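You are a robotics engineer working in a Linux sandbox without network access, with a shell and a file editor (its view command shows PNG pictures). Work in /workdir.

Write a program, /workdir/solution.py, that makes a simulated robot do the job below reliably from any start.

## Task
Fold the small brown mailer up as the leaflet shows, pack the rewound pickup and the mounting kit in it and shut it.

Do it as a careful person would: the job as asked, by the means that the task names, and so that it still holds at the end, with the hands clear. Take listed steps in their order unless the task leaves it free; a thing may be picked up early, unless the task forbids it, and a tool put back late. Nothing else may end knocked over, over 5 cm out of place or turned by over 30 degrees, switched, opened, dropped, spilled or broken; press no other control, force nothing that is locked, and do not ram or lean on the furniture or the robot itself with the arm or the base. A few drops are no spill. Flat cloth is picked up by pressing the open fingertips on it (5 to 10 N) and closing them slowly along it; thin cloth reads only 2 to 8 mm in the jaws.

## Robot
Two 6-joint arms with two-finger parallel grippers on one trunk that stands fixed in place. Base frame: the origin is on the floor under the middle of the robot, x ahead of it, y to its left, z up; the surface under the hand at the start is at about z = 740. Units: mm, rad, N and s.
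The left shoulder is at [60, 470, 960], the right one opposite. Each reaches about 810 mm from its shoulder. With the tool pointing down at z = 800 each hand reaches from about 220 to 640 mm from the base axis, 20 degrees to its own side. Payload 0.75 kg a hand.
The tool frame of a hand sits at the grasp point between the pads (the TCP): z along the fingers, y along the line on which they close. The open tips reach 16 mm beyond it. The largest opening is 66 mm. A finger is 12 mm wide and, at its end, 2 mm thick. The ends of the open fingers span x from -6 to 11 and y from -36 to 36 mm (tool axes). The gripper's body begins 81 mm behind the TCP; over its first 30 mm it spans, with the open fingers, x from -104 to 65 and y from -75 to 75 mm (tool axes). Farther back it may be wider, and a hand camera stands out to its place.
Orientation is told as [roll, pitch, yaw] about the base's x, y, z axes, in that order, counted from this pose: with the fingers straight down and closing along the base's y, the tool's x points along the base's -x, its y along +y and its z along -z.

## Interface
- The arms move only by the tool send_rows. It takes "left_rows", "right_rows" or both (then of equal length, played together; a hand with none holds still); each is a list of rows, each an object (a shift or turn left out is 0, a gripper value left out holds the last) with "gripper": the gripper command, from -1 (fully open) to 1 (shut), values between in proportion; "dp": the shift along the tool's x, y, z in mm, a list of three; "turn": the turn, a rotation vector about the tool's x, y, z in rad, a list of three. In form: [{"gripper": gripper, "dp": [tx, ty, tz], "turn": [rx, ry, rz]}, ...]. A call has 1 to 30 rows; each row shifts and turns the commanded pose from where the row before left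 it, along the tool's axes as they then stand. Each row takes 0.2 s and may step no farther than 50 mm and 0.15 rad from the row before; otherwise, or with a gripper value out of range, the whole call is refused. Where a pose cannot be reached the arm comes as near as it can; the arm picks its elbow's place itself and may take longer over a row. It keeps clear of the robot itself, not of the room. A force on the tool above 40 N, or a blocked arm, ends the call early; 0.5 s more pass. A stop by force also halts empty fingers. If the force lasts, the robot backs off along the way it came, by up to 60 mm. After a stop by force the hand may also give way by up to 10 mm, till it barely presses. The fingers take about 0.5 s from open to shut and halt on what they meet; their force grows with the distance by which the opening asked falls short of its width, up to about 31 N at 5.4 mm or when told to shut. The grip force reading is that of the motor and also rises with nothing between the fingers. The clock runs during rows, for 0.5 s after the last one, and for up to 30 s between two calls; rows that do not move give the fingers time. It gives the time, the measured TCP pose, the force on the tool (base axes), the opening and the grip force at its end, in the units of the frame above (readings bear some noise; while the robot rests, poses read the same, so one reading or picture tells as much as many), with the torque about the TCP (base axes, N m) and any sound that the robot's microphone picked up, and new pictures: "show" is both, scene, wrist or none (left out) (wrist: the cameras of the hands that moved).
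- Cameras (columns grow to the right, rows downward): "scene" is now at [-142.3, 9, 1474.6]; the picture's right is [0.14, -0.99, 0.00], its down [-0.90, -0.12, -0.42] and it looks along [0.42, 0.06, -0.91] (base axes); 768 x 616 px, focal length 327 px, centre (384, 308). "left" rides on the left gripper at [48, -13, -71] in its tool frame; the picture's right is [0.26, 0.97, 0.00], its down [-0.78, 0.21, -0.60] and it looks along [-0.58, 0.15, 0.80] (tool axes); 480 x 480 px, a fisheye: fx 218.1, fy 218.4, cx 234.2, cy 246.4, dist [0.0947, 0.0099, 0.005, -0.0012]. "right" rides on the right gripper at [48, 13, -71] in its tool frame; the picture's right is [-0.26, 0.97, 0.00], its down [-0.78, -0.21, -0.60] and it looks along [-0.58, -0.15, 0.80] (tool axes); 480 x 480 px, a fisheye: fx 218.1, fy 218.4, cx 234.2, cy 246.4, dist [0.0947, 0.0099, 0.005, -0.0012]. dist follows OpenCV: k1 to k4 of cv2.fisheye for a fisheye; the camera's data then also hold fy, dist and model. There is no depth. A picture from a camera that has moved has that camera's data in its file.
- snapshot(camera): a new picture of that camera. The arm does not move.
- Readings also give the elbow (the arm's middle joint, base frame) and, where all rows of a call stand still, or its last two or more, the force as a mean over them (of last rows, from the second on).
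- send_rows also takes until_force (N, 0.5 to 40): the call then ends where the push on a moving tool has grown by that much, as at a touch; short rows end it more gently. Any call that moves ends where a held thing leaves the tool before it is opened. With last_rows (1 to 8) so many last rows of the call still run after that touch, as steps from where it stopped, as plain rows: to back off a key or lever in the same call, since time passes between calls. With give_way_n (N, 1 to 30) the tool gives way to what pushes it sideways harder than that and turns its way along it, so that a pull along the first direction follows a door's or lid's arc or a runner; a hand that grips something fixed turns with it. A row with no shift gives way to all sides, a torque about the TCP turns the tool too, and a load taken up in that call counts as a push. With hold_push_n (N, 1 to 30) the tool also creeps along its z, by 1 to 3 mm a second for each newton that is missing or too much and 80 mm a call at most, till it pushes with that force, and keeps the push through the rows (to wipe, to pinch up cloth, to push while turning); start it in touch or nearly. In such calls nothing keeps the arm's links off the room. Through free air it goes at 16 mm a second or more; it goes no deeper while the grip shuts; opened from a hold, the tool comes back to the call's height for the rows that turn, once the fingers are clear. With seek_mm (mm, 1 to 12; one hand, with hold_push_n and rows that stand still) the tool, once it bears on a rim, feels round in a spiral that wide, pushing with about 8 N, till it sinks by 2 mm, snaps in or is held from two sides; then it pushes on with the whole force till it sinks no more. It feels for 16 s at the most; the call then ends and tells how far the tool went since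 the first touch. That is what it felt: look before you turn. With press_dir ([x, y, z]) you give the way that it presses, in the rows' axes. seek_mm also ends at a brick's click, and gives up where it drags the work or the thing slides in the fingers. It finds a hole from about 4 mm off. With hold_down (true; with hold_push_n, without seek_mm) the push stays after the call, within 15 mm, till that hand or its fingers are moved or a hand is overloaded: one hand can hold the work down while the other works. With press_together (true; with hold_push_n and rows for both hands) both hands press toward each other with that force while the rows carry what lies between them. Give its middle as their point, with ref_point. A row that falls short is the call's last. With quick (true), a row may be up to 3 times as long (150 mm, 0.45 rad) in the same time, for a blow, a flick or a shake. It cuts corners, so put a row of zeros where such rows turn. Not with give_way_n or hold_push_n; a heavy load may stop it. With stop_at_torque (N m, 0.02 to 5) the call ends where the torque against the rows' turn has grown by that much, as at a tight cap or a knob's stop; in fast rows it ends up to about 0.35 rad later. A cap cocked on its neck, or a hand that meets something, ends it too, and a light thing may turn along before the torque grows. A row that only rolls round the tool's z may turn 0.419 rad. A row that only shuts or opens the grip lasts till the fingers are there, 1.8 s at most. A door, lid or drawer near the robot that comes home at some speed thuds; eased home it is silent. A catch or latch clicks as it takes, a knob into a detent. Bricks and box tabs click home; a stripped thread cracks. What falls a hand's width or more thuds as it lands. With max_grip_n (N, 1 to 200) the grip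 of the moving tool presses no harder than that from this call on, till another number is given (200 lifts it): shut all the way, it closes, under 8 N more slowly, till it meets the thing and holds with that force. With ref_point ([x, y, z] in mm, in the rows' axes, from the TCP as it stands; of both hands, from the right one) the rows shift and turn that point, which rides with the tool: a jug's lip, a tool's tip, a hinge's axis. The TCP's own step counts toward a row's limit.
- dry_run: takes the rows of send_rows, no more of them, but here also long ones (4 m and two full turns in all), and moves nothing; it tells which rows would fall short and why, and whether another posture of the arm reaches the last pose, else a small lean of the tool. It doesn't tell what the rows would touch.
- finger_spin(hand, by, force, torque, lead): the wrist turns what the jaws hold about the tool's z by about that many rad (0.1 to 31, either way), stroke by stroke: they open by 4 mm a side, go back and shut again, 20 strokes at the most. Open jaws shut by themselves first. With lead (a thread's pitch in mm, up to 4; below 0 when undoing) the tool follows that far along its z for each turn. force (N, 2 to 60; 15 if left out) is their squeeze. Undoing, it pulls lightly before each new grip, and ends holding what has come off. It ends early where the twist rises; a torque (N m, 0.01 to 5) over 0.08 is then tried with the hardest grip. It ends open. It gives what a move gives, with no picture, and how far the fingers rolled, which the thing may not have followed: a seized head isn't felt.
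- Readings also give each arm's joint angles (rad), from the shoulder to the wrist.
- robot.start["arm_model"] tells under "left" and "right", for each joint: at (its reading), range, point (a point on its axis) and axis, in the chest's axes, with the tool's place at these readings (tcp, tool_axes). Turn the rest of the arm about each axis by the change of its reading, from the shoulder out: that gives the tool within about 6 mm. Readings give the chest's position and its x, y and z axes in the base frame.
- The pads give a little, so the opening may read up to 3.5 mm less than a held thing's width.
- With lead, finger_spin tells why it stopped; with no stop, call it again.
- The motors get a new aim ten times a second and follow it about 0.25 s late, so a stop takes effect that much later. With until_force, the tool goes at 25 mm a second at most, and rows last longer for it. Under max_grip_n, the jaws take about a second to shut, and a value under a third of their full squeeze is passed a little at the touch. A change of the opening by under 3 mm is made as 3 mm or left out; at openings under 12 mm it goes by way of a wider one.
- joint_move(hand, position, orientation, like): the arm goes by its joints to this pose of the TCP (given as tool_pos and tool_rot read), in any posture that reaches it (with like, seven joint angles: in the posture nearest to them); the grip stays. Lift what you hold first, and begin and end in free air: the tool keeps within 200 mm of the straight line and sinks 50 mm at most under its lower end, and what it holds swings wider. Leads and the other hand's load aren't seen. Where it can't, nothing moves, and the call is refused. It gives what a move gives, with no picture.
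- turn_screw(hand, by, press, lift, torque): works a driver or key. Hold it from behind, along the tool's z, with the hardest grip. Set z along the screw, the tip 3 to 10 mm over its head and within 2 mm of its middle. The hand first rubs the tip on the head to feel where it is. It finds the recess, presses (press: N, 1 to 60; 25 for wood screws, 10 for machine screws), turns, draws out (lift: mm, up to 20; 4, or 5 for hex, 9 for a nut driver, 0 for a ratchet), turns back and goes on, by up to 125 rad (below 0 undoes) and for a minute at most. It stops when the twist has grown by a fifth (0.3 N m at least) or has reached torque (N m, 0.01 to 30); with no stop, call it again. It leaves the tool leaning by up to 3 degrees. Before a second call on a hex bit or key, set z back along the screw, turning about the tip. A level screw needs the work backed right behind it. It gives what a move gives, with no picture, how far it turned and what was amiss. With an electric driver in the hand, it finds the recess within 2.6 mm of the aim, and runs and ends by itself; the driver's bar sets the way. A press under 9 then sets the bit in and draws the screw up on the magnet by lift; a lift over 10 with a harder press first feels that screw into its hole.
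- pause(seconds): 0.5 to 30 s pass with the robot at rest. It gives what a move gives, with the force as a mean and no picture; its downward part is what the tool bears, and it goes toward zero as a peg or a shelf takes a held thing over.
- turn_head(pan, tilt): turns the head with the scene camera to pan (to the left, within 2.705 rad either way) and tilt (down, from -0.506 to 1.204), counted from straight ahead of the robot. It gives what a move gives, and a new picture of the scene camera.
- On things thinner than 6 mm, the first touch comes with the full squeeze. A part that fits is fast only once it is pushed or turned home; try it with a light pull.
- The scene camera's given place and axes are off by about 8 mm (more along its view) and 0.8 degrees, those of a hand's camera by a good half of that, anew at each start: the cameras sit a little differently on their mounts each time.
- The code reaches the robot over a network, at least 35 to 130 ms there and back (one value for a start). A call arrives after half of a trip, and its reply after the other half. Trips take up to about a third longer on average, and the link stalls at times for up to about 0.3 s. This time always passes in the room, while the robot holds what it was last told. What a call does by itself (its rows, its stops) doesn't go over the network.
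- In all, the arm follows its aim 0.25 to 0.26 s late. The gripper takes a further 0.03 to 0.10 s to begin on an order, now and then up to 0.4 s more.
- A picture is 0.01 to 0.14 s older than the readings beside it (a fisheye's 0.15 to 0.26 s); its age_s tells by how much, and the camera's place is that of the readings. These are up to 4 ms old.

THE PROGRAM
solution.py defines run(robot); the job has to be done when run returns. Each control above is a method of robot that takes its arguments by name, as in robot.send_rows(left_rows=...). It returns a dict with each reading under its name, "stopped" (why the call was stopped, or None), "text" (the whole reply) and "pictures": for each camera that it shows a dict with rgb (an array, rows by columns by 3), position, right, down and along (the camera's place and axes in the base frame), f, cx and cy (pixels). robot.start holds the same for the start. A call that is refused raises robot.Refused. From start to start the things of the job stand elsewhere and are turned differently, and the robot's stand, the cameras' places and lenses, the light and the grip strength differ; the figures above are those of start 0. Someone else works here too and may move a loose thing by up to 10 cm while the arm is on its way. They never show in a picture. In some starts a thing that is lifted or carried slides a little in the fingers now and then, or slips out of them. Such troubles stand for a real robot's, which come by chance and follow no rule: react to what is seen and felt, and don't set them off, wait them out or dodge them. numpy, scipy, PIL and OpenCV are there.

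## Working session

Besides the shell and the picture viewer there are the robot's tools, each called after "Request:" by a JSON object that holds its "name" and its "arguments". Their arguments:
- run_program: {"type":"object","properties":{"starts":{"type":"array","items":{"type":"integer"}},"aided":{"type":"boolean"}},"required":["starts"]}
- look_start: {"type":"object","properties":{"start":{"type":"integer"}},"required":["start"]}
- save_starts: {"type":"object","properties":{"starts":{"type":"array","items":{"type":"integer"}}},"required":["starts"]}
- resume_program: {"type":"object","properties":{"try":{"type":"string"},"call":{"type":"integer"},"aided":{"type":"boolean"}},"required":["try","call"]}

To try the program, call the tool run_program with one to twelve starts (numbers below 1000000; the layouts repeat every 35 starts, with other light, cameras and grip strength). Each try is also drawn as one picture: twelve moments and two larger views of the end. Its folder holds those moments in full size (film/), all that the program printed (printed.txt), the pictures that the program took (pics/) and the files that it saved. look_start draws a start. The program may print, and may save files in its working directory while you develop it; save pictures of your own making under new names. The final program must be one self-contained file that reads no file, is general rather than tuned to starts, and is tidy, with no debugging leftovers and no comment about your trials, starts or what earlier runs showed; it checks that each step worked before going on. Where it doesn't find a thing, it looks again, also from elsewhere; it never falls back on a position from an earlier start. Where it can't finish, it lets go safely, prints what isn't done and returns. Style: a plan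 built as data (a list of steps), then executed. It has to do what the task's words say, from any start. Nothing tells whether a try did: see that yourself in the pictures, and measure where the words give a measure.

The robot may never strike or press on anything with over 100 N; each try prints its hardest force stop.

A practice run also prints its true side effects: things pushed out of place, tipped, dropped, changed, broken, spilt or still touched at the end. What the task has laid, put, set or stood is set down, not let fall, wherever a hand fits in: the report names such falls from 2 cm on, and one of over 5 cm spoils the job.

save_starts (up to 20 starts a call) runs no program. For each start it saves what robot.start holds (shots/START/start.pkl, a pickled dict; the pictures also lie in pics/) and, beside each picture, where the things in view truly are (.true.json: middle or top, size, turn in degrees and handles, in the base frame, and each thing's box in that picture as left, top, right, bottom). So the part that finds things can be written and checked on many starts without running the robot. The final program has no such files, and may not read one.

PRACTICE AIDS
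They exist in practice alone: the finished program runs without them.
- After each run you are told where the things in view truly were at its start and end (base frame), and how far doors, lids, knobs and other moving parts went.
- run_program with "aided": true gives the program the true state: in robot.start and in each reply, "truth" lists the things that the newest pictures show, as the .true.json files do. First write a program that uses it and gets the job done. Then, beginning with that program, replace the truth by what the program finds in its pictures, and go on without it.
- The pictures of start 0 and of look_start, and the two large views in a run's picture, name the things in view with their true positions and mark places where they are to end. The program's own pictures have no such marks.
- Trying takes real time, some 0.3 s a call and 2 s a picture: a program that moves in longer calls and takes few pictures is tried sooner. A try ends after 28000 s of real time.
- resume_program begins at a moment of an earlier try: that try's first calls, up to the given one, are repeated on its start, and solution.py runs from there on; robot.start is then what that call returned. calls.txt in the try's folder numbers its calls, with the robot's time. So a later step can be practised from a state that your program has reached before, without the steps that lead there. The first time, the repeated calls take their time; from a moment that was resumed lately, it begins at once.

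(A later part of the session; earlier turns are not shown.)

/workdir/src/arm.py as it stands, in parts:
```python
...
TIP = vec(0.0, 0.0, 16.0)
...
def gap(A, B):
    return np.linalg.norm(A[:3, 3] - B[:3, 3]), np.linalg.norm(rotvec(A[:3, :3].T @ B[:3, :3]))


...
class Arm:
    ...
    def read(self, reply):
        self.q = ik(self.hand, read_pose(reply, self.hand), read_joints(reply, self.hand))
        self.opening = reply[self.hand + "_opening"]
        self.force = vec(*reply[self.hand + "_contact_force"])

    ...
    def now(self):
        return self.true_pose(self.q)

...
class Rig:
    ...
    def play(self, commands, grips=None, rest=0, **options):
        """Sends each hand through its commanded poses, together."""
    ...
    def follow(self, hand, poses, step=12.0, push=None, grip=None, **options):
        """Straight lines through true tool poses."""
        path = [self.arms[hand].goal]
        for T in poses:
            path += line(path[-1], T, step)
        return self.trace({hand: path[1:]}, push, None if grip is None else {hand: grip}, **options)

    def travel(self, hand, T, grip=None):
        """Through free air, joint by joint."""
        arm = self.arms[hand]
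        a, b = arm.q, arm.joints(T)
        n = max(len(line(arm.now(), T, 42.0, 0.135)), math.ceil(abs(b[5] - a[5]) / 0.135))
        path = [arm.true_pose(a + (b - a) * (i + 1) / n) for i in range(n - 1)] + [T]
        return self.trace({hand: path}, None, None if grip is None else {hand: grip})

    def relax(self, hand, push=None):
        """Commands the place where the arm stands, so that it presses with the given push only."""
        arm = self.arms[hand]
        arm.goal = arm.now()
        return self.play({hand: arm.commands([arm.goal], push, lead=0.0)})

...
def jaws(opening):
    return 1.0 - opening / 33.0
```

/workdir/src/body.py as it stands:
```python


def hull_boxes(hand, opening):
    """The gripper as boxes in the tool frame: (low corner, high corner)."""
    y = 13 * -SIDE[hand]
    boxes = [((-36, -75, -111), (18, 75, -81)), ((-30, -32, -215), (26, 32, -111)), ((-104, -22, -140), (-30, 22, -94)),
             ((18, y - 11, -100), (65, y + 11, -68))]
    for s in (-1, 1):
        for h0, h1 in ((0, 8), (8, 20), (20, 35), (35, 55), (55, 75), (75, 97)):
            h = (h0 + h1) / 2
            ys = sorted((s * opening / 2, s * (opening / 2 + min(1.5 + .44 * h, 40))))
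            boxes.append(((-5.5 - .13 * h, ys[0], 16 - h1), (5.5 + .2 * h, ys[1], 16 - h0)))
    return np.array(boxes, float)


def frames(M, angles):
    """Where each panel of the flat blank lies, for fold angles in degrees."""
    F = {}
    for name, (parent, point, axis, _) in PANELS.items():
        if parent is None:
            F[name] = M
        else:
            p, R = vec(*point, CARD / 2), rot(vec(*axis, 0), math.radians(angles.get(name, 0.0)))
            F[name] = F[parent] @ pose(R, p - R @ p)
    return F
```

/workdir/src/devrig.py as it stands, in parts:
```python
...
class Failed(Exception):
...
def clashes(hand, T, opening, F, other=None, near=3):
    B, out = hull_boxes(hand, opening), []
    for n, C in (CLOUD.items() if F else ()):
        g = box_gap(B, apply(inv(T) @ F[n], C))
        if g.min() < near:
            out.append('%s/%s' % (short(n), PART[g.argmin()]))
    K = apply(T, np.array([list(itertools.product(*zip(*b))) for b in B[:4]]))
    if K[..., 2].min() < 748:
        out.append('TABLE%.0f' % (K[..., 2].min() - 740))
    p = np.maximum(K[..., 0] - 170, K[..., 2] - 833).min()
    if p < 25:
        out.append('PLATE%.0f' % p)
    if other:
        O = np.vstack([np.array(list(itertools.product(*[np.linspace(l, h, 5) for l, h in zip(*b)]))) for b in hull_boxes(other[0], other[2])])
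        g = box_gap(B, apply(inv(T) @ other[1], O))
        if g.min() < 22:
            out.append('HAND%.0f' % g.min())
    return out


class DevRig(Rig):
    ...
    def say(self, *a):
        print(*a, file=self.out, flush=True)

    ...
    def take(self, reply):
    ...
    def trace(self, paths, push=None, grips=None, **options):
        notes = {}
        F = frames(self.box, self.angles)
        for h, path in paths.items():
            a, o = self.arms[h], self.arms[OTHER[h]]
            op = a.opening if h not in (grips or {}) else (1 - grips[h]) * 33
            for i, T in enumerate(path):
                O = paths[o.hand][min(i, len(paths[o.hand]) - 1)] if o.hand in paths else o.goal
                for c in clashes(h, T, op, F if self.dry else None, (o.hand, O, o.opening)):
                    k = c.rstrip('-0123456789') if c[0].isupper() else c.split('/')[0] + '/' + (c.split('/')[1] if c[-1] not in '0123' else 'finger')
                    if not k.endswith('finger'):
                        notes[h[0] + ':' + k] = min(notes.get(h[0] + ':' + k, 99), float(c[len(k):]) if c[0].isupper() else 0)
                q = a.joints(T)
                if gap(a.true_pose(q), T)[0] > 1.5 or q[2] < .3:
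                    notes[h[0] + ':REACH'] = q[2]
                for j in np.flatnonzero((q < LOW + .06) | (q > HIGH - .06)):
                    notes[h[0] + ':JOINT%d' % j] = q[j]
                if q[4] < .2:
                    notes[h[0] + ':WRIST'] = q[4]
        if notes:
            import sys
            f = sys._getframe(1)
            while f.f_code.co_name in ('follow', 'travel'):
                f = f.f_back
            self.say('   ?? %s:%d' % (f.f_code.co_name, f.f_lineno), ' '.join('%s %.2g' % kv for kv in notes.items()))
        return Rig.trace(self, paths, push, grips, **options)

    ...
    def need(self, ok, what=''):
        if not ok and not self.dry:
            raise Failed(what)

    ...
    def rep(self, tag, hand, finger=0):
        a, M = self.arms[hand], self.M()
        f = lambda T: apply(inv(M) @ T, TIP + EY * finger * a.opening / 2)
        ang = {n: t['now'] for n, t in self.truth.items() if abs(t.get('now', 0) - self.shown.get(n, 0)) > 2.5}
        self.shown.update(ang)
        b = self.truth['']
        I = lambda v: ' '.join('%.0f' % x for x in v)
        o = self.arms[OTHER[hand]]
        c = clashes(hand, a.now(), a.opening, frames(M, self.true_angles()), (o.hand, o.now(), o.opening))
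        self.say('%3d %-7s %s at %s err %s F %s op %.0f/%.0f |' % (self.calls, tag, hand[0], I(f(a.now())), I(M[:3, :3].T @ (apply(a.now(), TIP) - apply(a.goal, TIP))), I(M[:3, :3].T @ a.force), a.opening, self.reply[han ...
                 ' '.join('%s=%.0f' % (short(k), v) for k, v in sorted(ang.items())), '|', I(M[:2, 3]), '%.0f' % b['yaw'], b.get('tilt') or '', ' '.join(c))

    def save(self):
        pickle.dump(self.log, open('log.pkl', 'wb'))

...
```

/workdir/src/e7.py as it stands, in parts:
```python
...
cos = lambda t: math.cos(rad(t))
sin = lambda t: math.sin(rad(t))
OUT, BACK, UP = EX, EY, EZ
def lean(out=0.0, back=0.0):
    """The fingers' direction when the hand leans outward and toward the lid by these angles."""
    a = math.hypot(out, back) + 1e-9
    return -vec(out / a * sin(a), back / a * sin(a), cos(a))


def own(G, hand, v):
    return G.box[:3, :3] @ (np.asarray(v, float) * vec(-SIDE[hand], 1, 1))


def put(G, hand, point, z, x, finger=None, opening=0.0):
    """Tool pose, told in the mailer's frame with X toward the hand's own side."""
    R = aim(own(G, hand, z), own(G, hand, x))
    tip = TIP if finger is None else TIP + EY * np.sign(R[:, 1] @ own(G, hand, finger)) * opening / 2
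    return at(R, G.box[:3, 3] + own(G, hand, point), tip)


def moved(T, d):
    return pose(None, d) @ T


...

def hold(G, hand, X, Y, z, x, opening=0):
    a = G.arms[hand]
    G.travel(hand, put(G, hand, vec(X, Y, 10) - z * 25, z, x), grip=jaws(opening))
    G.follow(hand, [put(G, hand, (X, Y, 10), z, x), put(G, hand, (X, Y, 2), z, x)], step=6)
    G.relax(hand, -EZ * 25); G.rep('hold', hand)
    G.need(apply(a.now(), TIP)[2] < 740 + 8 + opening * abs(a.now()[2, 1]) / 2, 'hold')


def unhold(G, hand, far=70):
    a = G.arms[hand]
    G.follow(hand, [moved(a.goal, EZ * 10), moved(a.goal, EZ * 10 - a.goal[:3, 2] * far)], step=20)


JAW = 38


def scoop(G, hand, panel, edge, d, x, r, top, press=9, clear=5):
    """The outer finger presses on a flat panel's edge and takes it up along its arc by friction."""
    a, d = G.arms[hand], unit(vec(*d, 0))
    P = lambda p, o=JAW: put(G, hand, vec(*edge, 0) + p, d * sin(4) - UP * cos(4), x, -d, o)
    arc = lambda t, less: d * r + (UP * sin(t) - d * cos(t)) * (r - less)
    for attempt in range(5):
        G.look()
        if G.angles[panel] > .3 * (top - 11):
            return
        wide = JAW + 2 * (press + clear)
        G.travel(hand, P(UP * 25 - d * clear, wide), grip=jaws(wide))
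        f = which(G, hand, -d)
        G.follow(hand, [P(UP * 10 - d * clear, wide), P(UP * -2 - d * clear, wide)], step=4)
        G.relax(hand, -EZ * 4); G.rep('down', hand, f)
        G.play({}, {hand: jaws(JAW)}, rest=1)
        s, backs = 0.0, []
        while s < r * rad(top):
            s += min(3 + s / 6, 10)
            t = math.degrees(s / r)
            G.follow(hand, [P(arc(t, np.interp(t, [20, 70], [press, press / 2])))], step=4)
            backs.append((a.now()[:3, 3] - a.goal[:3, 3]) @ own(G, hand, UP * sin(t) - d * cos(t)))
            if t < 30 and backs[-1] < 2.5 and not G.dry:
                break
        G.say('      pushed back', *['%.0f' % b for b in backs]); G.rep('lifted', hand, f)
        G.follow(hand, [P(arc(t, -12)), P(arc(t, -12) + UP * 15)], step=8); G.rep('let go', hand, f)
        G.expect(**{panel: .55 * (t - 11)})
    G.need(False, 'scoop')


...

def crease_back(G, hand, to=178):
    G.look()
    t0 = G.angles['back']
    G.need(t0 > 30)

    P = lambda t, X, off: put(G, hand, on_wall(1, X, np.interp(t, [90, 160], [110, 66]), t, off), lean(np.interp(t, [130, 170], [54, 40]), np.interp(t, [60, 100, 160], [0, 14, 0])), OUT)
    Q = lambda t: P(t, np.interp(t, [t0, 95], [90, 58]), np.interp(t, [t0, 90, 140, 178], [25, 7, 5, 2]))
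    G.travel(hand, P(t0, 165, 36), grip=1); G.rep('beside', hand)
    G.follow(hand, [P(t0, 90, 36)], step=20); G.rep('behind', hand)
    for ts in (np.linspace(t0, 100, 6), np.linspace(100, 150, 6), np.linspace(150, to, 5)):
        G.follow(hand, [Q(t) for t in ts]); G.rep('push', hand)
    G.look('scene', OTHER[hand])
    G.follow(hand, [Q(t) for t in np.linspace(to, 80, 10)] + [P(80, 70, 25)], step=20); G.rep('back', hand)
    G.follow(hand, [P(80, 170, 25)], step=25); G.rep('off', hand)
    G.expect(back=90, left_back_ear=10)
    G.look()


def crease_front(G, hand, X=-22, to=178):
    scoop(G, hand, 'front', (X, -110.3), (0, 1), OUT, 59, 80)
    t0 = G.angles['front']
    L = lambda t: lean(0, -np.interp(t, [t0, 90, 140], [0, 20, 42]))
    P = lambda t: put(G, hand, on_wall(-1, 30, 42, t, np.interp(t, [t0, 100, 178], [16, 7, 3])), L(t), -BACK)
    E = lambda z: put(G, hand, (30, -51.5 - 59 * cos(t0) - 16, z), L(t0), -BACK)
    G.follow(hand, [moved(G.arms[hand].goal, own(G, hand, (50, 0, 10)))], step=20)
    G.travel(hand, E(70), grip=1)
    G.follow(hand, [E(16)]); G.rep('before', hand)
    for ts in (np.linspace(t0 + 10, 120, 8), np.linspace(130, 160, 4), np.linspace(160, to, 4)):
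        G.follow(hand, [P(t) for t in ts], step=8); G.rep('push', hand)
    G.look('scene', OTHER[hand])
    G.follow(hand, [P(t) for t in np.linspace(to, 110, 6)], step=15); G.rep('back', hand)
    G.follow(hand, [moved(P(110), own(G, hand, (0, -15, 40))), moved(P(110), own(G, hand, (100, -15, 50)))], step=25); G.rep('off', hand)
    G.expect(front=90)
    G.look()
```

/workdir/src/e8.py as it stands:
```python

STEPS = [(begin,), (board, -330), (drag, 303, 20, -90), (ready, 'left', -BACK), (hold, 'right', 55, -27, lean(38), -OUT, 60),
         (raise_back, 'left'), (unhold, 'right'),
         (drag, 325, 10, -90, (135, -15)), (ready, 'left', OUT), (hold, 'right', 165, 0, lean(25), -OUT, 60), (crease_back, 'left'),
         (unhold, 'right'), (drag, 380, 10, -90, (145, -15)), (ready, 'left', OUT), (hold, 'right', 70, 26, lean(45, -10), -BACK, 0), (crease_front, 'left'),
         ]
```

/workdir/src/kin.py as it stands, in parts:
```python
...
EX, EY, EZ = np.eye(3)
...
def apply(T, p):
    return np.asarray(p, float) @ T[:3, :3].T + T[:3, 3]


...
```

View /workdir/runs/024_start7/film.png

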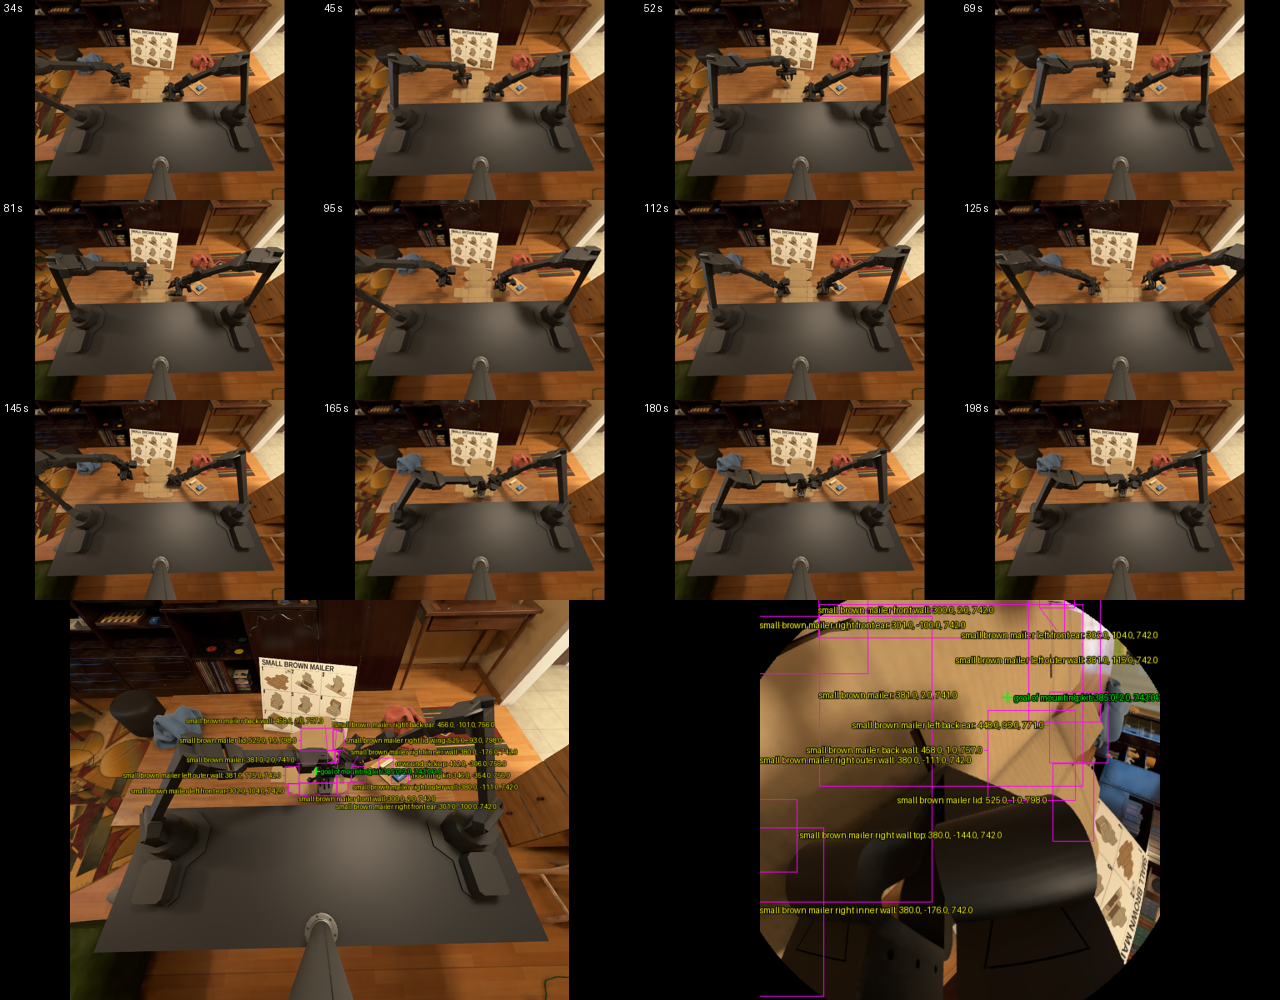

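```bash
cd /workdir
python3 - <<'E'
s=open('src/e7.py').read()
s=s.replace("scoop(G, hand, 'front', (X, -110.3), (0, 1), OUT, 59, 80)","scoop(G, hand, 'front', (X, -110.3), (0, 1), -OUT, 59, 80, press=17)")
s=s.replace("def scoop(G, hand, panel, edge, d, x, r, top, press=9, clear=5):","def scoop(G, hand, panel, edge, d, x, r, top, press=10, clear=5):")
s=s.replace("JAW = 38","JAW = 22").replace("G.relax(hand, -EZ * 25)","G.relax(hand, -EZ * 20)")
s=s.replace("def crease_back(G, hand, to=178)","def crease_back(G, hand, to=172)").replace("G.need(t0 > 30)","G.need(t0 > 25)")
open('src/e7.py','w').write(s)
open('src/e8.py','w').write('''

STEPS = [(begin,), (board, -330), (drag, 303, 20, -90), (ready, 'left', -BACK), (hold, 'right', 55, -27, lean(38), -OUT, 60),
         (raise_back, 'left'), (unhold, 'right'),
         (drag, 325, 10, -90, (135, -15)), (ready, 'left', OUT), (hold, 'right', 72, -41, lean(50), OUT, 0), (crease_back, 'left'),
         (unhold, 'right'), (drag, 385, 10, -90, (145, -15)), (ready, 'left', -OUT), (hold, 'right', 70, 26, lean(45, -10), -BACK, 0), (crease_front, 'left'),
         ]
''')
s=open('src/devrig.py').read()
s=s.replace("self.say('   ?? %s:%d' % (f.f_code.co_name, f.f_lineno), ' '.join('%s %.2g' % kv for kv in notes.items()))",
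"key = (self.step, f.f_lineno)\n            if key not in self.memo:\n                self.say('   ?? %s:%d' % (f.f_code.co_name, f.f_lineno), ' '.join('%s %.2g' % kv for kv in notes.items()))\n            self.memo[key] = 1")
open('src/devrig.py','w').write(s)
E
./mk -r 024 69 kin.py cam.py model.py body.py arm.py devrig.py e7.py e8.py && ./dry 13 15| grep -v board
```

```text
-- 9 hold   hold:691 r:TABLE 6
-- 12 drag   drag:679 l:lw/cam 0 r:rw/cam 0
      down l q [-1.12  0.9   1.16  0.1   1.11 -2.77] tip [ 22. -82.   0.]
      lifted l q [-1.06  0.88  1.02  0.09  1.27 -2.7 ] tip [ 22. -48.  51.]
      let go l q [-1.06  0.83  1.    0.09  1.34 -2.7 ] tip [ 22. -51.  86.]
      before l q [-1.1   0.71  1.49  0.03  1.   -1.14] tip [ -30. -114.   16.]
      push l q [-1.17  0.68  1.59  0.82  0.85 -1.76] tip [-30. -36.  41.]
      push l q [-1.18  0.77  1.59  1.1   0.84 -2.02] tip [-30. -13.  20.]
-- 15 crease_front   crease_front:786 l:front/cam 0
      push l q [-1.17  0.81  1.57  1.12  0.82 -2.04] tip [-30. -10.   6.]
-- 15 crease_front   crease_front:788 l:front/cam 0
      back l q [-1.16  0.67  1.57  0.69  0.86 -1.65] tip [-30. -43.  43.]
      off l q [-1.09  0.32  2.    0.74  0.77 -1.65] tip [-130.  -58.   93.]
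```

```bash
cd /workdir && python3 - <<'E'
s=open('src/e7.py').read()
s=s.replace("JAW = 22","JAW = 42").replace("wide = JAW + 2 * (press + clear)","wide = 66")
s=s.replace("        s, backs = 0.0, []\n","        G.follow(hand, [P(arc(0, press) - UP * 2)], step=6)\n        s, backs = 0.0, []\n")
s=s.replace("press=10, clear=5","press=11, clear=5")
open('src/e7.py','w').write(s)
E
./mk -r 024 69 kin.py cam.py model.py body.py arm.py devrig.py e7.py e8.py
```

```text
(no output)
```

Request:
{"name": "resume_program", "arguments": {"try": "024_start7", "call": 69, "aided": true}}

```text
start 7: the program ran to its end; ended at 107 s after 7 calls; force stops 0; side effects: parcel goods was pushed out of place; pickup mailer is still touched; pickup mailer right side is still touched; picture: runs/025_start7/film.png
truly, at the start (base frame, mm): small brown mailer middle [302.0, 68.0, 741.0], turned -88.0 degrees; rewound pickup middle [410.0, -174.0, 756.0], turned 130.0 degrees; small brown mailer inside top [306.0, 68.0, 743.0], turned -88.0 degrees; mounting kit middle [347.0, -226.0, 756.0], turned 130.0 degrees; small brown mailer back wall middle [383.0, 71.0, 741.0], turned to -0.0 degrees (shut 90.0, open 0.0); small brown mailer left back ear middle [378.0, 173.0, 741.0], turned to 0.0 degrees (shut 90.0, open 0.0); small brown mailer left outer wall middle [298.0, 181.0, 741.0], turned to -0.0 degrees (shut 90.0, open 0.0); small brown mailer front wall middle [222.0, 65.0, 741.0], turned to 0.0 degrees (shut 90.0, open 0.0); small brown mailer left wall top middle [297.0, 214.0, 741.0], turned to -0.0 degrees (shut 90.0, open 0.0); small brown mailer left front ear middle [219.0, 168.0, 741.0], turned to -0.0 degrees (shut 90.0, open 0.0);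 small brown mailer lid middle [463.0, 74.0, 741.0], turned to -0.0 degrees (shut 90.0, open 0.0); small brown mailer right back ear middle [385.0, -31.0, 741.0], turned to 0.0 degrees (shut 90.0, open 0.0); small brown mailer left lid wing middle [459.0, 167.0, 741.0], turned to 0.0 degrees (shut 90.0, open 0.0); small brown mailer left inner wall middle [296.0, 246.0, 741.0], turned to -0.0 degrees (shut 90.0, open 0.0); small brown mailer right outer wall middle [306.0, -45.0, 741.0], turned to -0.0 degrees (shut 90.0, open 0.0); small brown mailer right front ear middle [226.0, -37.0, 741.0], turned to -0.0 degrees (shut 90.0, open 0.0)
truly, at the end (base frame, mm): small brown mailer middle [322.0, 15.0, 742.0], turned -92.0 degrees; small brown mailer inside top [326.0, 15.0, 743.0], turned -92.0 degrees; mounting kit middle [346.0, -354.0, 756.0], turned 126.0 degrees; small brown mailer right front ear middle [239.0, -85.0, 742.0], turned to 0.0 degrees (shut 90.0, open 0.0); small brown mailer right outer wall middle [318.0, -98.0, 741.0], turned to 0.0 degrees (shut 90.0, open 0.0); small brown mailer right wall top middle [317.0, -131.0, 742.0], turned to 0.2 degrees (shut 90.0, open 0.0); small brown mailer right inner wall middle [316.0, -162.0, 742.0], turned to -0.0 degrees (shut 90.0, open 0.0); small brown mailer front wall middle [241.0, 18.0, 742.0], turned to 0.0 degrees (shut 90.0, open 0.0); small brown mailer right back ear middle [394.0, -89.0, 756.0], turned to 0.0 degrees (shut 90.0, open 0.0); small brown mailer left inner wall middle [327.0, 193.0, 742.0], turned to -0.0 degrees (shut 90.0, open 0.0); small brown mailer left wall top middle [326.0, 161.0, 742.0], turned to 0.3 degrees (shut 90.0, open 0.0); small brown mailer back wall middle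 [398.0, 13.0, 757.0], turned to 32.0 degrees (shut 90.0, open 0.0); small brown mailer left outer wall middle [325.0, 128.0, 742.0], turned to -0.0 degrees (shut 90.0, open 0.0); small brown mailer left back ear middle [391.0, 107.0, 771.0], turned to 51.5 degrees (shut 90.0, open 0.0); small brown mailer left front ear middle [246.0, 120.0, 742.0], turned to 0.0 degrees (shut 90.0, open 0.0); small brown mailer right lid wing middle [463.0, -83.0, 799.0], turned to 0.0 degrees (shut 90.0, open 0.0)
truly, parts that move: small brown mailer back wall turns from 90 (shut) to 0 (open) degrees: -0 at the start, -0 to 80.2 on the way, 32 at the end; small brown mailer left back ear turns from 90 (shut) to 0 (open) degrees: 0 at the start, 0 to 89.6 on the way, 51.5 at the end; small brown mailer left outer wall turns from 90 (shut) to 0 (open) degrees: -0 at the start, -0 to -0 on the way, -0 at the end; small brown mailer front wall turns from 90 (shut) to 0 (open) degrees: 0 at the start, 0 to 0 on the way, 0 at the end; small brown mailer left wall top turns from 90 (shut) to 0 (open) degrees: -0 at the start, -0 to 0.3 on the way, 0.3 at the end; small brown mailer left front ear turns from 90 (shut) to 0 (open) degrees: -0 at the start, -0 to -0 on the way, 0 at the end; small brown mailer lid turns from 90 (shut) to 0 (open) degrees: -0 at the start, -0 to 0.1 on the way, 0.1 at the end; small brown mailer right back ear turns from 90 (shut) to 0 (open) degrees: 0 at the start, 0 to 0 on the way, 0 at the end
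```

```bash
cd /workdir && ./o 170
```

```text
-- 9 hold ['right', 72, -41, v, v, 0] from call 69 t 95.5
   ?? hold:691 r:TABLE 6
 73 hold    r at 75 -43 9 err 1 -0 -1 F -12 4 17 op 0/24 | back=32 lbe=52 | 322 15 -92  base/+0
FAILED hold
```

```bash
cd /workdir && sed -i 's/72, -41, lean(50)/72, -41, lean(44)/; s/lean(45, -10)/lean(43, -10)/' src/e8.py && sed -i 's/if K\[..., 2\].min() < 748/if K[..., 2].min() < 754/' src/devrig.py && ./mk -r 024 69 kin.py cam.py model.py body.py arm.py devrig.py e7.py e8.py && ./dry | grep -v board
```

```text
-- 12 drag   drag:679 l:lw/cam 0 r:rw/cam 0
-- 15 crease_front   scoop:719 l:HAND 21
-- 15 crease_front   scoop:724 l:HAND 19
-- 15 crease_front   scoop:729 l:HAND 14
-- 15 crease_front   crease_front:787 l:front/cam 0
-- 15 crease_front   crease_front:789 l:front/cam 0
```

Request:
{"name": "resume_program", "arguments": {"try": "024_start7", "call": 69, "aided": true}}

```text
start 7: the program ran to its end; ended at 106 s after 7 calls; force stops 0; side effects: parcel goods was pushed out of place; pickup mailer is still touched; pickup mailer right side is still touched; picture: runs/026_start7/film.png
truly, at the start (base frame, mm): small brown mailer middle [302.0, 68.0, 741.0], turned -88.0 degrees; rewound pickup middle [410.0, -174.0, 756.0], turned 130.0 degrees; small brown mailer inside top [306.0, 68.0, 743.0], turned -88.0 degrees; mounting kit middle [347.0, -226.0, 756.0], turned 130.0 degrees; small brown mailer back wall middle [383.0, 71.0, 741.0], turned to -0.0 degrees (shut 90.0, open 0.0); small brown mailer left back ear middle [378.0, 173.0, 741.0], turned to 0.0 degrees (shut 90.0, open 0.0); small brown mailer left outer wall middle [298.0, 181.0, 741.0], turned to -0.0 degrees (shut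 90.0, open 0.0); small brown mailer front wall middle [222.0, 65.0, 741.0], turned to 0.0 degrees (shut 90.0, open 0.0); small brown mailer left wall top middle [297.0, 214.0, 741.0], turned to -0.0 degrees (shut 90.0, open 0.0); small brown mailer left front ear middle [219.0, 168.0, 741.0], turned to -0.0 degrees (shut 90.0, open 0.0); small brown mailer lid middle [463.0, 74.0, 741.0], turned to -0.0 degrees (shut 90.0, open 0.0); small brown mailer right back ear middle [385.0, -31.0, 741.0], turned to 0.0 degrees (shut 90.0, open 0.0); small brown mailer left lid wing middle [459.0, 167.0, 741.0], turned to 0.0 degrees (shut 90.0, open 0.0); small brown mailer left inner wall middle [296.0, 246.0, 741.0], turned to -0.0 degrees (shut 90.0, open 0.0); small brown mailer right outer wall middle [306.0, -45.0, 741.0], turned to -0.0 degrees (shut 90.0, open 0.0); small brown mailer right front ear middle [226.0, -37.0, 741.0], turned to -0.0 degrees (shut 90.0, open 0.0)
truly, at the end (base frame, mm): small brown mailer middle [321.0, 14.0, 742.0], turned -91.0 degrees; rewound pickup middle [412.0, -306.0, 756.0], turned 126.0 degrees; small brown mailer inside top [325.0, 14.0, 743.0], turned -91.0 degrees; mounting kit middle [346.0, -354.0, 756.0], turned 126.0 degrees; small brown mailer right front ear middle [239.0, -86.0, 742.0], turned to 0.1 degrees (shut 90.0, open 0.0); small brown mailer right outer wall middle [319.0, -99.0, 741.0], turned to 0.0 degrees (shut 90.0, open 0.0); small brown mailer right wall top middle [318.0, -132.0, 742.0], turned to 0.2 degrees (shut 90.0, open 0.0); small brown mailer front wall middle [241.0, 16.0, 742.0], turned to 0.0 degrees (shut 90.0, open 0.0); small brown mailer right inner wall middle [317.0, -163.0, 742.0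], turned to -0.0 degrees (shut 90.0, open 0.0); small brown mailer right back ear middle [394.0, -90.0, 756.0], turned to 0.0 degrees (shut 90.0, open 0.0); small brown mailer left inner wall middle [325.0, 192.0, 742.0], turned to -0.0 degrees (shut 90.0, open 0.0); small brown mailer left wall top middle [325.0, 160.0, 742.0], turned to 0.3 degrees (shut 90.0, open 0.0); small brown mailer back wall middle [398.0, 12.0, 757.0], turned to 32.0 degrees (shut 90.0, open 0.0); small brown mailer left outer wall middle [324.0, 127.0, 742.0], turned to -0.0 degrees (shut 90.0, open 0.0); small brown mailer left back ear middle [389.0, 107.0, 771.0], turned to 51.5 degrees (shut 90.0, open 0.0); small brown mailer left front ear middle [244.0, 119.0, 742.0], turned to 0.0 degrees (shut 90.0, open 0.0)
truly, parts that move: small brown mailer back wall turns from 90 (shut) to 0 (open) degrees: -0 at the start, -0 to 32.2 on the way, 32 at the end; small brown mailer left back ear turns from 90 (shut) to 0 (open) degrees: 0 at the start, 0 to 51.5 on the way, 51.5 at the end; small brown mailer left outer wall turns from 90 (shut) to 0 (open) degrees: -0 at the start, -0 to -0 on the way, -0 at the end; small brown mailer front wall turns from 90 (shut) to 0 (open) degrees: 0 at the start, 0 to 0 on the way, 0 at the end; small brown mailer left wall top turns from 90 (shut) to 0 (open) degrees: -0 at the start, -0 to 0.3 on the way, 0.3 at the end; small brown mailer left front ear turns from 90 (shut) to 0 (open) degrees: -0 at the start, -0 to -0 on the way, 0 at the end; small brown mailer lid turns from 90 (shut) to 0 (open) degrees: -0 at the start, -0 to -0 on the way, -0 at the end; small brown mailer right back ear turns from 90 (shut) to 0 (open) degrees: 0 at the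 start, 0 to 0 on the way, 0 at the end
```

```bash
cd /workdir && ./o 170
```

```text
-- 9 hold ['right', 72, -41, v, v, 0] from call 69 t 95.5
 73 hold    r at 74 -44 8 err 1 -1 -1 F -12 4 16 op 0/24 | back=32 lbe=52 | 321 14 -91  base/+0
FAILED hold
```

```bash
cd /workdir && sed -i 's/72, -41, lean(44)/69, -41, lean(49)/' src/e8.py && sed -i 's/if K\[..., 2\].min() < 754/if K[..., 2].min() < 748/' src/devrig.py && python3 - <<'E'
s=open('/workdir/src/e7.py').read()
a=s.index("def hold("); b=s.index("def unhold")
s=s[:a]+'''def hold(G, hand, X, Y, z, x, opening=0):
    a = G.arms[hand]
    low = 5.5 * abs(put(G, hand, (0, 0, 0), z, x)[2, 0])
    P = lambda h: put(G, hand, (X, Y, h + low), z, x)
    G.travel(hand, moved(P(10), own(G, hand, -z * 25)), grip=jaws(opening))
    G.follow(hand, [P(10), P(2)], step=6)
    G.relax(hand, -EZ * 20); G.rep('hold', hand)
    G.need(apply(a.now(), TIP)[2] < 740 + 8 + low, 'hold')


'''+s[b:]
open('/workdir/src/e7.py','w').write(s)
E
sed -i 's/70, 26, lean(43, -10)/72, 26, lean(46, -10)/' src/e8.py
./mk -r 024 69 kin.py cam.py model.py body.py arm.py devrig.py e7.py e8.py && ./dry | grep -v board
```

```text
-- 12 drag   drag:679 l:lw/cam 0 r:rw/cam 0
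-- 15 crease_front   scoop:726 l:HAND 17
-- 15 crease_front   scoop:731 l:HAND 20
-- 15 crease_front   crease_front:789 l:front/cam 0
-- 15 crease_front   crease_front:791 l:front/cam 0
```

Request:
{"name": "resume_program", "arguments": {"try": "024_start7", "call": 69, "aided": true}}

```text
start 7: the program ran to its end; ended at 169 s after 43 calls; force stops 1, the hardest at 40 N; side effects: parcel goods was pushed out of place; picture: runs/027_start7/film.png
truly, at the start (base frame, mm): small brown mailer middle [302.0, 68.0, 741.0], turned -88.0 degrees; rewound pickup middle [410.0, -174.0, 756.0], turned 130.0 degrees; small brown mailer inside top [306.0, 68.0, 743.0], turned -88.0 degrees; mounting kit middle [347.0, -226.0, 756.0], turned 130.0 degrees; small brown mailer back wall middle [383.0, 71.0, 741.0], turned to -0.0 degrees (shut 90.0, open 0.0); small brown mailer left back ear middle [378.0, 173.0, 741.0], turned to 0.0 degrees (shut 90.0, open 0.0); small brown mailer left outer wall middle [298.0, 181.0, 741.0], turned to -0.0 degrees (shut 90.0, open 0.0); small brown mailer front wall middle [222.0, 65.0, 741.0], turned to 0.0 degrees (shut 90.0, open 0.0); small brown mailer left wall top middle [297.0, 214.0, 741.0], turned to -0.0 degrees (shut 90.0, open 0.0); small brown mailer left front ear middle [219.0, 168.0, 741.0], turned to -0.0 degrees (shut 90.0, open 0.0); small brown mailer lid middle [463.0, 74.0, 741.0], turned to -0.0 degrees (shut 90.0, open 0.0); small brown mailer right back ear middle [385.0, -31.0, 741.0], turned to 0.0 degrees (shut 90.0, open 0.0); small brown mailer left lid wing middle [459.0, 167.0, 741.0], turned to 0.0 degrees (shut 90.0, open 0.0); small brown mailer left inner wall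 middle [296.0, 246.0, 741.0], turned to -0.0 degrees (shut 90.0, open 0.0); small brown mailer right outer wall middle [306.0, -45.0, 741.0], turned to -0.0 degrees (shut 90.0, open 0.0); small brown mailer right front ear middle [226.0, -37.0, 741.0], turned to -0.0 degrees (shut 90.0, open 0.0)
truly, at the end (base frame, mm): small brown mailer middle [283.0, -72.0, 742.0], turned -61.0 degrees; rewound pickup middle [413.0, -309.0, 756.0], turned 125.0 degrees; small brown mailer inside top [286.0, -70.0, 743.0], turned -61.0 degrees; mounting kit middle [346.0, -356.0, 756.0], turned 125.0 degrees; small brown mailer right wall top middle [353.0, -200.0, 742.0], turned to 0.1 degrees (shut 90.0, open 0.0); small brown mailer right inner wall middle [369.0, -228.0, 742.0], turned to 0.8 degrees (shut 90.0, open 0.0); small brown mailer right outer wall middle [338.0, -171.0, 742.0], turned to 0.1 degrees (shut 90.0, open 0.0); small brown mailer right front ear middle [263.0, -200.0, 742.0], turned to 1.4 degrees (shut 90.0, open 0.0); small brown mailer right back ear middle [394.0, -128.0, 762.0], turned to -1.5 degrees (shut 90.0, open 0.0); order board middle [377.0, -334.0, 744.0], turned 125.0 degrees; small brown mailer front wall middle [212.0, -111.0, 742.0], turned to -0.1 degrees (shut 90.0, open 0.0); small brown mailer left lid wing middle [346.0, 68.0, 825.0], turned to 21.2 degrees (shut 90.0, open 0.0); small brown mailer right lid wing middle [441.0, -92.0, 819.0], turned to 0.0 degrees (shut 90.0, open 0.0); small brown mailer back wall middle [345.0, -38.0, 764.0], turned to 48.0 degrees (shut 90.0, open 0.0); small brown mailer tuck flap middle [445.0, 17.0, 869.0], turned to 0.0 degrees (shut 90.0, open 0.0); small brown mailer lid middle [395.0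, -10.0, 819.0], turned to -6.4 degrees (shut 90.0, open 0.0)
truly, parts that move: small brown mailer back wall turns from 90 (shut) to 0 (open) degrees: -0 at the start, -0 to 98.1 on the way, 48 at the end; small brown mailer left back ear turns from 90 (shut) to 0 (open) degrees: 0 at the start, 0 to 51.5 on the way, 51.1 at the end; small brown mailer left outer wall turns from 90 (shut) to 0 (open) degrees: -0 at the start, -7.2 to 0.2 on the way, 0.2 at the end; small brown mailer front wall turns from 90 (shut) to 0 (open) degrees: 0 at the start, -0.2 to 1.4 on the way, -0.1 at the end; small brown mailer left wall top turns from 90 (shut) to 0 (open) degrees: -0 at the start, -1.4 to 1.9 on the way, -0.4 at the end; small brown mailer left front ear turns from 90 (shut) to 0 (open) degrees: -0 at the start, -1 to -0 on the way, -0.5 at the end; small brown mailer lid turns from 90 (shut) to 0 (open) degrees: -0 at the start, -6.6 to 8 on the way, -6.4 at the end; small brown mailer right back ear turns from 90 (shut) to 0 (open) degrees: 0 at the start, -2.7 to 0 on the way, -1.5 at the end
```

```bash
cd /workdir && ./o 170
```

```text
-- 9 hold ['right', 69, -41, v, v, 0] from call 69 t 95.5
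 73 hold    r at 70 -39 10 err 2 3 -1 F -9 6 19 op 0/24 | back=32 lbe=52 | 319 11 -91  
-- 10 crease_back ['left'] from call 73 t 106.4
 75 beside  l at -166 163 30 err -1 -1 1 F -2 -11 4 op 0/23 |  | 319 11 -91  
 76 behind  l at -100 161 30 err -3 3 0 F -7 -10 7 op 0/22 | back=35 | 321 9 -93  
 77 push    l at -70 34 104 err -5 6 -1 F -3 5 3 op 0/22 | back=98 lo=-7 lw=33 lid=7 rbe=-3 rfe=3 ro=3 | 326 6 -96 3 lid/-0 lw/-0
 78 push    l at -38 51 49 err 0 10 8 F -2 10 11 op 0/22 | back=94 lo=-1 | 286 20 -71  back/-2 lid/-3 lw/-3
 79 push    l at -27 57 16 err 2 7 3 F -12 3 10 op 0/22 | lw=41 | 274 21 -64 1 back/-3 lid/-4 lw/rail
   ?? crease_back:773 l:PLATE -17 l:JOINT3 -3 l:JOINT5 3.1
 82 back    l at -21 58 14 err -1 -81 -92 F 10 8 -9 op 0/22 | lo=-5 lw=44 lid=3 | 243 15 -46 2 back/-3 lid/-5 lw/rail PLATE6
 83 off     l at -22 59 14 err 93 -111 -91 F 19 6 -18 op 0/22 |  | 243 15 -46 2 back/-4 lid/-4 lw/rail PLATE5
-- 11 unhold ['right'] from call 84 t 121.0
-- 12 drag [385, 10, -90, (145, -15)] from call 85 t 122.9
   ?? drag:676 l:PLATE -23
   ?? drag:677 l:PLATE -27
   ?? drag:679 l:PLATE -26
   !! 92 stopped in row 13 (right hand): the force on the tool passed its limit at 40 N (the readin []
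 92 drag    l at -65 66 64 err 0 0 0 F 3 -1 -1 op 0/22 | back=78 lw=29 lid=-7 rt=4 | 265 -79 -53 8 back/+0 lid/-0 lw/-5 PLATE20
   ?? drag:681 l:PLATE 24 l:WRIST 0.18
 98 drag    l at -140 -15 18 err 16 -201 15 F -5 -1 6 op 0/22 | back=48 lo=0 lw=21 ro=0 rt=1 | 283 -72 -61  PLATE0
104 drag    l at -150 156 79 err 7 -30 76 F -11 -5 2 op 0/22 |  | 283 -72 -61  
-- 13 ready ['left', v] from call 105 t 159.7
-- 14 hold ['right', 72, 26, v, v, 0] from call 106 t 160.9
109 hold    r at 146 -16 16 err 52 -77 -13 F 0 10 -11 op 0/0 |  | 283 -72 -61  
FAILED hold
```

```bash
cd /workdir && sed -i 's/69, -41, lean(49), OUT, 0/69, -39, lean(47), OUT, 28/' src/e8.py && python3 - <<'E'
s=open('/workdir/src/devrig.py').read()
s=s.replace("    def save(self):","""        if tag not in ('drag', 'slide') and (gap(M, self.box)[0] > 14 or gap(M, self.box)[1] > .14):
            raise Failed('blank moved')

    def save(self):""").replace("' '.join(c))\n\n        if tag","' '.join(c))\n        if tag")
open('/workdir/src/devrig.py','w').write(s)
E
./mk -r 024 69 kin.py cam.py model.py body.py arm.py devrig.py e7.py e8.py && ./dry | grep -v board
```

```text
-- 12 drag   drag:681 l:lw/cam 0 r:rw/cam 0
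-- 15 crease_front   scoop:728 l:HAND 17
-- 15 crease_front   scoop:733 l:HAND 20
-- 15 crease_front   crease_front:791 l:front/cam 0
-- 15 crease_front   crease_front:793 l:front/cam 0
```

Request:
{"name": "resume_program", "arguments": {"try": "024_start7", "call": 69, "aided": true}}

```text
start 7: the program ran to its end; ended at 165 s after 42 calls; force stops 2, the hardest at 62 N; side effects: parcel goods was pushed out of place; pickup mailer is still touched; picture: runs/028_start7/film.png
truly, at the start (base frame, mm): small brown mailer middle [302.0, 68.0, 741.0], turned -88.0 degrees; rewound pickup middle [410.0, -174.0, 756.0], turned 130.0 degrees; small brown mailer inside top [306.0, 68.0, 743.0], turned -88.0 degrees; mounting kit middle [347.0, -226.0, 756.0], turned 130.0 degrees; small brown mailer back wall middle [383.0, 71.0, 741.0], turned to -0.0 degrees (shut 90.0, open 0.0); small brown mailer left back ear middle [378.0, 173.0, 741.0], turned to 0.0 degrees (shut 90.0, open 0.0); small brown mailer left outer wall middle [298.0, 181.0, 741.0], turned to -0.0 degrees (shut 90.0, open 0.0); small brown mailer front wall middle [222.0, 65.0, 741.0], turned to 0.0 degrees (shut 90.0, open 0.0); small brown mailer left wall top middle [297.0, 214.0, 741.0], turned to -0.0 degrees (shut 90.0, open 0.0); small brown mailer left front ear middle [219.0, 168.0, 741.0], turned to -0.0 degrees (shut 90.0, open 0.0); small brown mailer lid middle [463.0, 74.0, 741.0], turned to -0.0 degrees (shut 90.0, open 0.0); small brown mailer right back ear middle [385.0, -31.0, 741.0], turned to 0.0 degrees (shut 90.0, open 0.0); small brown mailer left lid wing middle [459.0, 167.0, 741.0], turned to 0.0 degrees (shut 90.0, open 0.0); small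 brown mailer left inner wall middle [296.0, 246.0, 741.0], turned to -0.0 degrees (shut 90.0, open 0.0); small brown mailer right outer wall middle [306.0, -45.0, 741.0], turned to -0.0 degrees (shut 90.0, open 0.0); small brown mailer right front ear middle [226.0, -37.0, 741.0], turned to -0.0 degrees (shut 90.0, open 0.0)
truly, at the end (base frame, mm): small brown mailer middle [365.0, 8.0, 741.0], turned -88.0 degrees; rewound pickup middle [412.0, -306.0, 756.0], turned 126.0 degrees; small brown mailer inside top [369.0, 9.0, 743.0], turned -88.0 degrees; mounting kit middle [346.0, -354.0, 756.0], turned 126.0 degrees; small brown mailer right back ear middle [440.0, -91.0, 762.0], turned to -1.5 degrees (shut 90.0, open 0.0); small brown mailer right outer wall middle [370.0, -104.0, 742.0], turned to 0.0 degrees (shut 90.0, open 0.0); small brown mailer right wall top middle [371.0, -137.0, 742.0], turned to -0.1 degrees (shut 90.0, open 0.0); small brown mailer back wall middle [436.0, 11.0, 764.0], turned to 48.9 degrees (shut 90.0, open 0.0); small brown mailer right lid wing middle [456.0, -80.0, 837.0], turned to -23.6 degrees (shut 90.0, open 0.0); small brown mailer right inner wall middle [372.0, -169.0, 742.0], turned to 0.1 degrees (shut 90.0, open 0.0); small brown mailer right front ear middle [290.0, -97.0, 742.0], turned to 1.3 degrees (shut 90.0, open 0.0); small brown mailer lid middle [444.0, 12.0, 835.0], turned to 53.8 degrees (shut 90.0, open 0.0); small brown mailer left lid wing middle [431.0, 103.0, 833.0], turned to 26.1 degrees (shut 90.0, open 0.0); small brown mailer left inner wall middle [358.0, 186.0, 742.0], turned to 0.1 degrees (shut 90.0, open 0.0); small brown mailer front wall middle [284.0, 5.0, 742.0], turned to 0.0 degrees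 (shut 90.0, open 0.0); small brown mailer left wall top middle [359.0, 154.0, 742.0], turned to -0.1 degrees (shut 90.0, open 0.0)
truly, parts that move: small brown mailer back wall turns from 90 (shut) to 0 (open) degrees: -0 at the start, -0 to 98 on the way, 48.9 at the end; small brown mailer left back ear turns from 90 (shut) to 0 (open) degrees: 0 at the start, 0 to 51.5 on the way, 41.1 at the end; small brown mailer left outer wall turns from 90 (shut) to 0 (open) degrees: -0 at the start, -7 to -0 on the way, 0 at the end; small brown mailer front wall turns from 90 (shut) to 0 (open) degrees: 0 at the start, 0 to 0 on the way, 0 at the end; small brown mailer left wall top turns from 90 (shut) to 0 (open) degrees: -0 at the start, -0.1 to 2.9 on the way, -0.1 at the end; small brown mailer left front ear turns from 90 (shut) to 0 (open) degrees: -0 at the start, -0 to -0 on the way, 0 at the end; small brown mailer lid turns from 90 (shut) to 0 (open) degrees: -0 at the start, -0 to 104.3 on the way, 53.8 at the end; small brown mailer right back ear turns from 90 (shut) to 0 (open) degrees: 0 at the start, -1.5 to 0 on the way, -1.5 at the end
```

```bash
cd /workdir && ./o 170
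```

```text
-- 9 hold ['right', 69, -39, v, v, 28] from call 69 t 95.5
 73 hold    r at 70 -38 9 err 2 1 -1 F -7 6 20 op 28/0 | back=32 lbe=52 | 319 11 -91  
-- 10 crease_back ['left'] from call 73 t 106.4
 75 beside  l at -168 160 30 err -0 -1 0 F -2 -11 4 op 0/23 |  | 320 11 -92  
 76 behind  l at -99 164 29 err -5 4 -0 F -9 -10 7 op 0/22 |  | 321 10 -92  lw/-3
 77 push    l at -68 36 105 err -4 5 0 F -3 5 4 op 0/22 | back=98 lo=-7 lw=27 lid=7 ro=3 | 324 7 -94 3 lid/-0 lw/-0
 78 push    l at -69 14 59 err -8 25 17 F -13 12 19 op 0/22 | lo=-3 lt=3 lw=53 lid=94 rw=-44 | 321 8 -92 1 lid/+0 lw/+0
   !! 79 stopped in row 4 (left hand): the force on the tool passed its limit at 62 N (the readings []
 79 push    l at -69 17 58 err 0 0 0 F 1 1 4 op 0/22 | back=93 lbe=41 lo=0 lw=43 | 322 7 -93  lid/-0 lw/-0
   !! 82 stopped in row 4 (left hand): the force on the tool passed its limit at 41 N (the readings []
 82 back    l at -69 16 52 err 0 0 0 F 2 1 2 op 0/22 | lbe=33 lid=104 rw=-52 | 324 4 -95  lid/+0 lw/+0
 83 off     l at -174 89 112 err 1 -0 6 F -3 -10 3 op 0/22 | back=52 lbe=41 lw=26 lid=56 rw=-24 | 324 4 -94  
-- 11 unhold ['right'] from call 84 t 121.7
-- 12 drag [385, 10, -90, (145, -15)] from call 85 t 123.4
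 91 drag    l at -151 22 3 err -2 -2 0 F -5 -10 5 op 0/22 | lt=-0 ro=-0 | 341 6 -92  lt/+0 li/+0
 97 drag    l at -148 16 4 err -3 -1 1 F -7 -9 5 op 0/22 |  | 355 9 -89  lt/-0 li/-0
103 drag    l at -148 8 3 err -3 -2 0 F -7 -10 5 op 0/22 |  | 365 9 -88  lt/-0 li/-0
-- 13 ready ['left', v] from call 104 t 156.4
-- 14 hold ['right', 72, 26, v, v, 0] from call 105 t 157.4
108 hold    r at 73 44 3 err 5 -1 -9 F -8 8 9 op 0/24 | back=49 | 365 8 -88  base/-0 back/-0 ro/-1
FAILED blank moved
```

```bash
cd /workdir
cat > src/e9.py <<'E'


def dwell(G, hand):
    a, name = G.arms[hand], hand + ' back ear'
    now = lambda: G.truth[name]['now']
    scoop(G, hand, name, (126, 78), (-1, 0), -BACK, 46, 70)
    P = lambda X, z: put(G, hand, (X, 81, z), lean(), -BACK)
    G.follow(hand, [P(100, 55), P(100, 10)], grip=-1)
    G.follow(hand, [P(92, 16)], step=5)
    out = []
    for wait in (0, 0, 0, 0, 3, 10, 30, 0):
        G.follow(hand, [P(80, 20)], step=20, grip=1)
        if wait:
            G.take(G.robot.pause(seconds=wait))
        top = now()
        G.follow(hand, [P(92, 16)], step=20, grip=-1)
        G.play({}, {hand: -1}, rest=2)
        out.append('%d: %.1f>%.1f' % (wait, top, now()))
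    G.take(G.robot.pause(seconds=20))
    G.say(*out, 'later', now())
    G.follow(hand, [P(92, 70)], step=20)
    E = lambda t: put(G, hand, (80 + 30 * cos(t) - 6 * sin(t), 81, 3 + 30 * sin(t) + 6 * cos(t)), lean(-10), -BACK)
    G.follow(hand, [P(70, 70), P(70, 35)], step=20, grip=1)
    for t, wait in ((40, 0), (20, 0), (-6, 0), (-6, 10)):
        G.follow(hand, [E(k) for k in np.linspace(80, t, 5)], step=20)
        if wait:
            G.take(G.robot.pause(seconds=wait))
        low = now()
        G.follow(hand, [E(k) for k in np.linspace(t, 95, 4)], step=20)
        G.say('back to', low, wait, 'rest', now())


STEPS = STEPS[:5] + [(dwell, 'left')]
E
./mk -r 021 26 kin.py cam.py model.py body.py arm.py devrig.py e7.py e8.py e9.py
```

```text
(no output)
```

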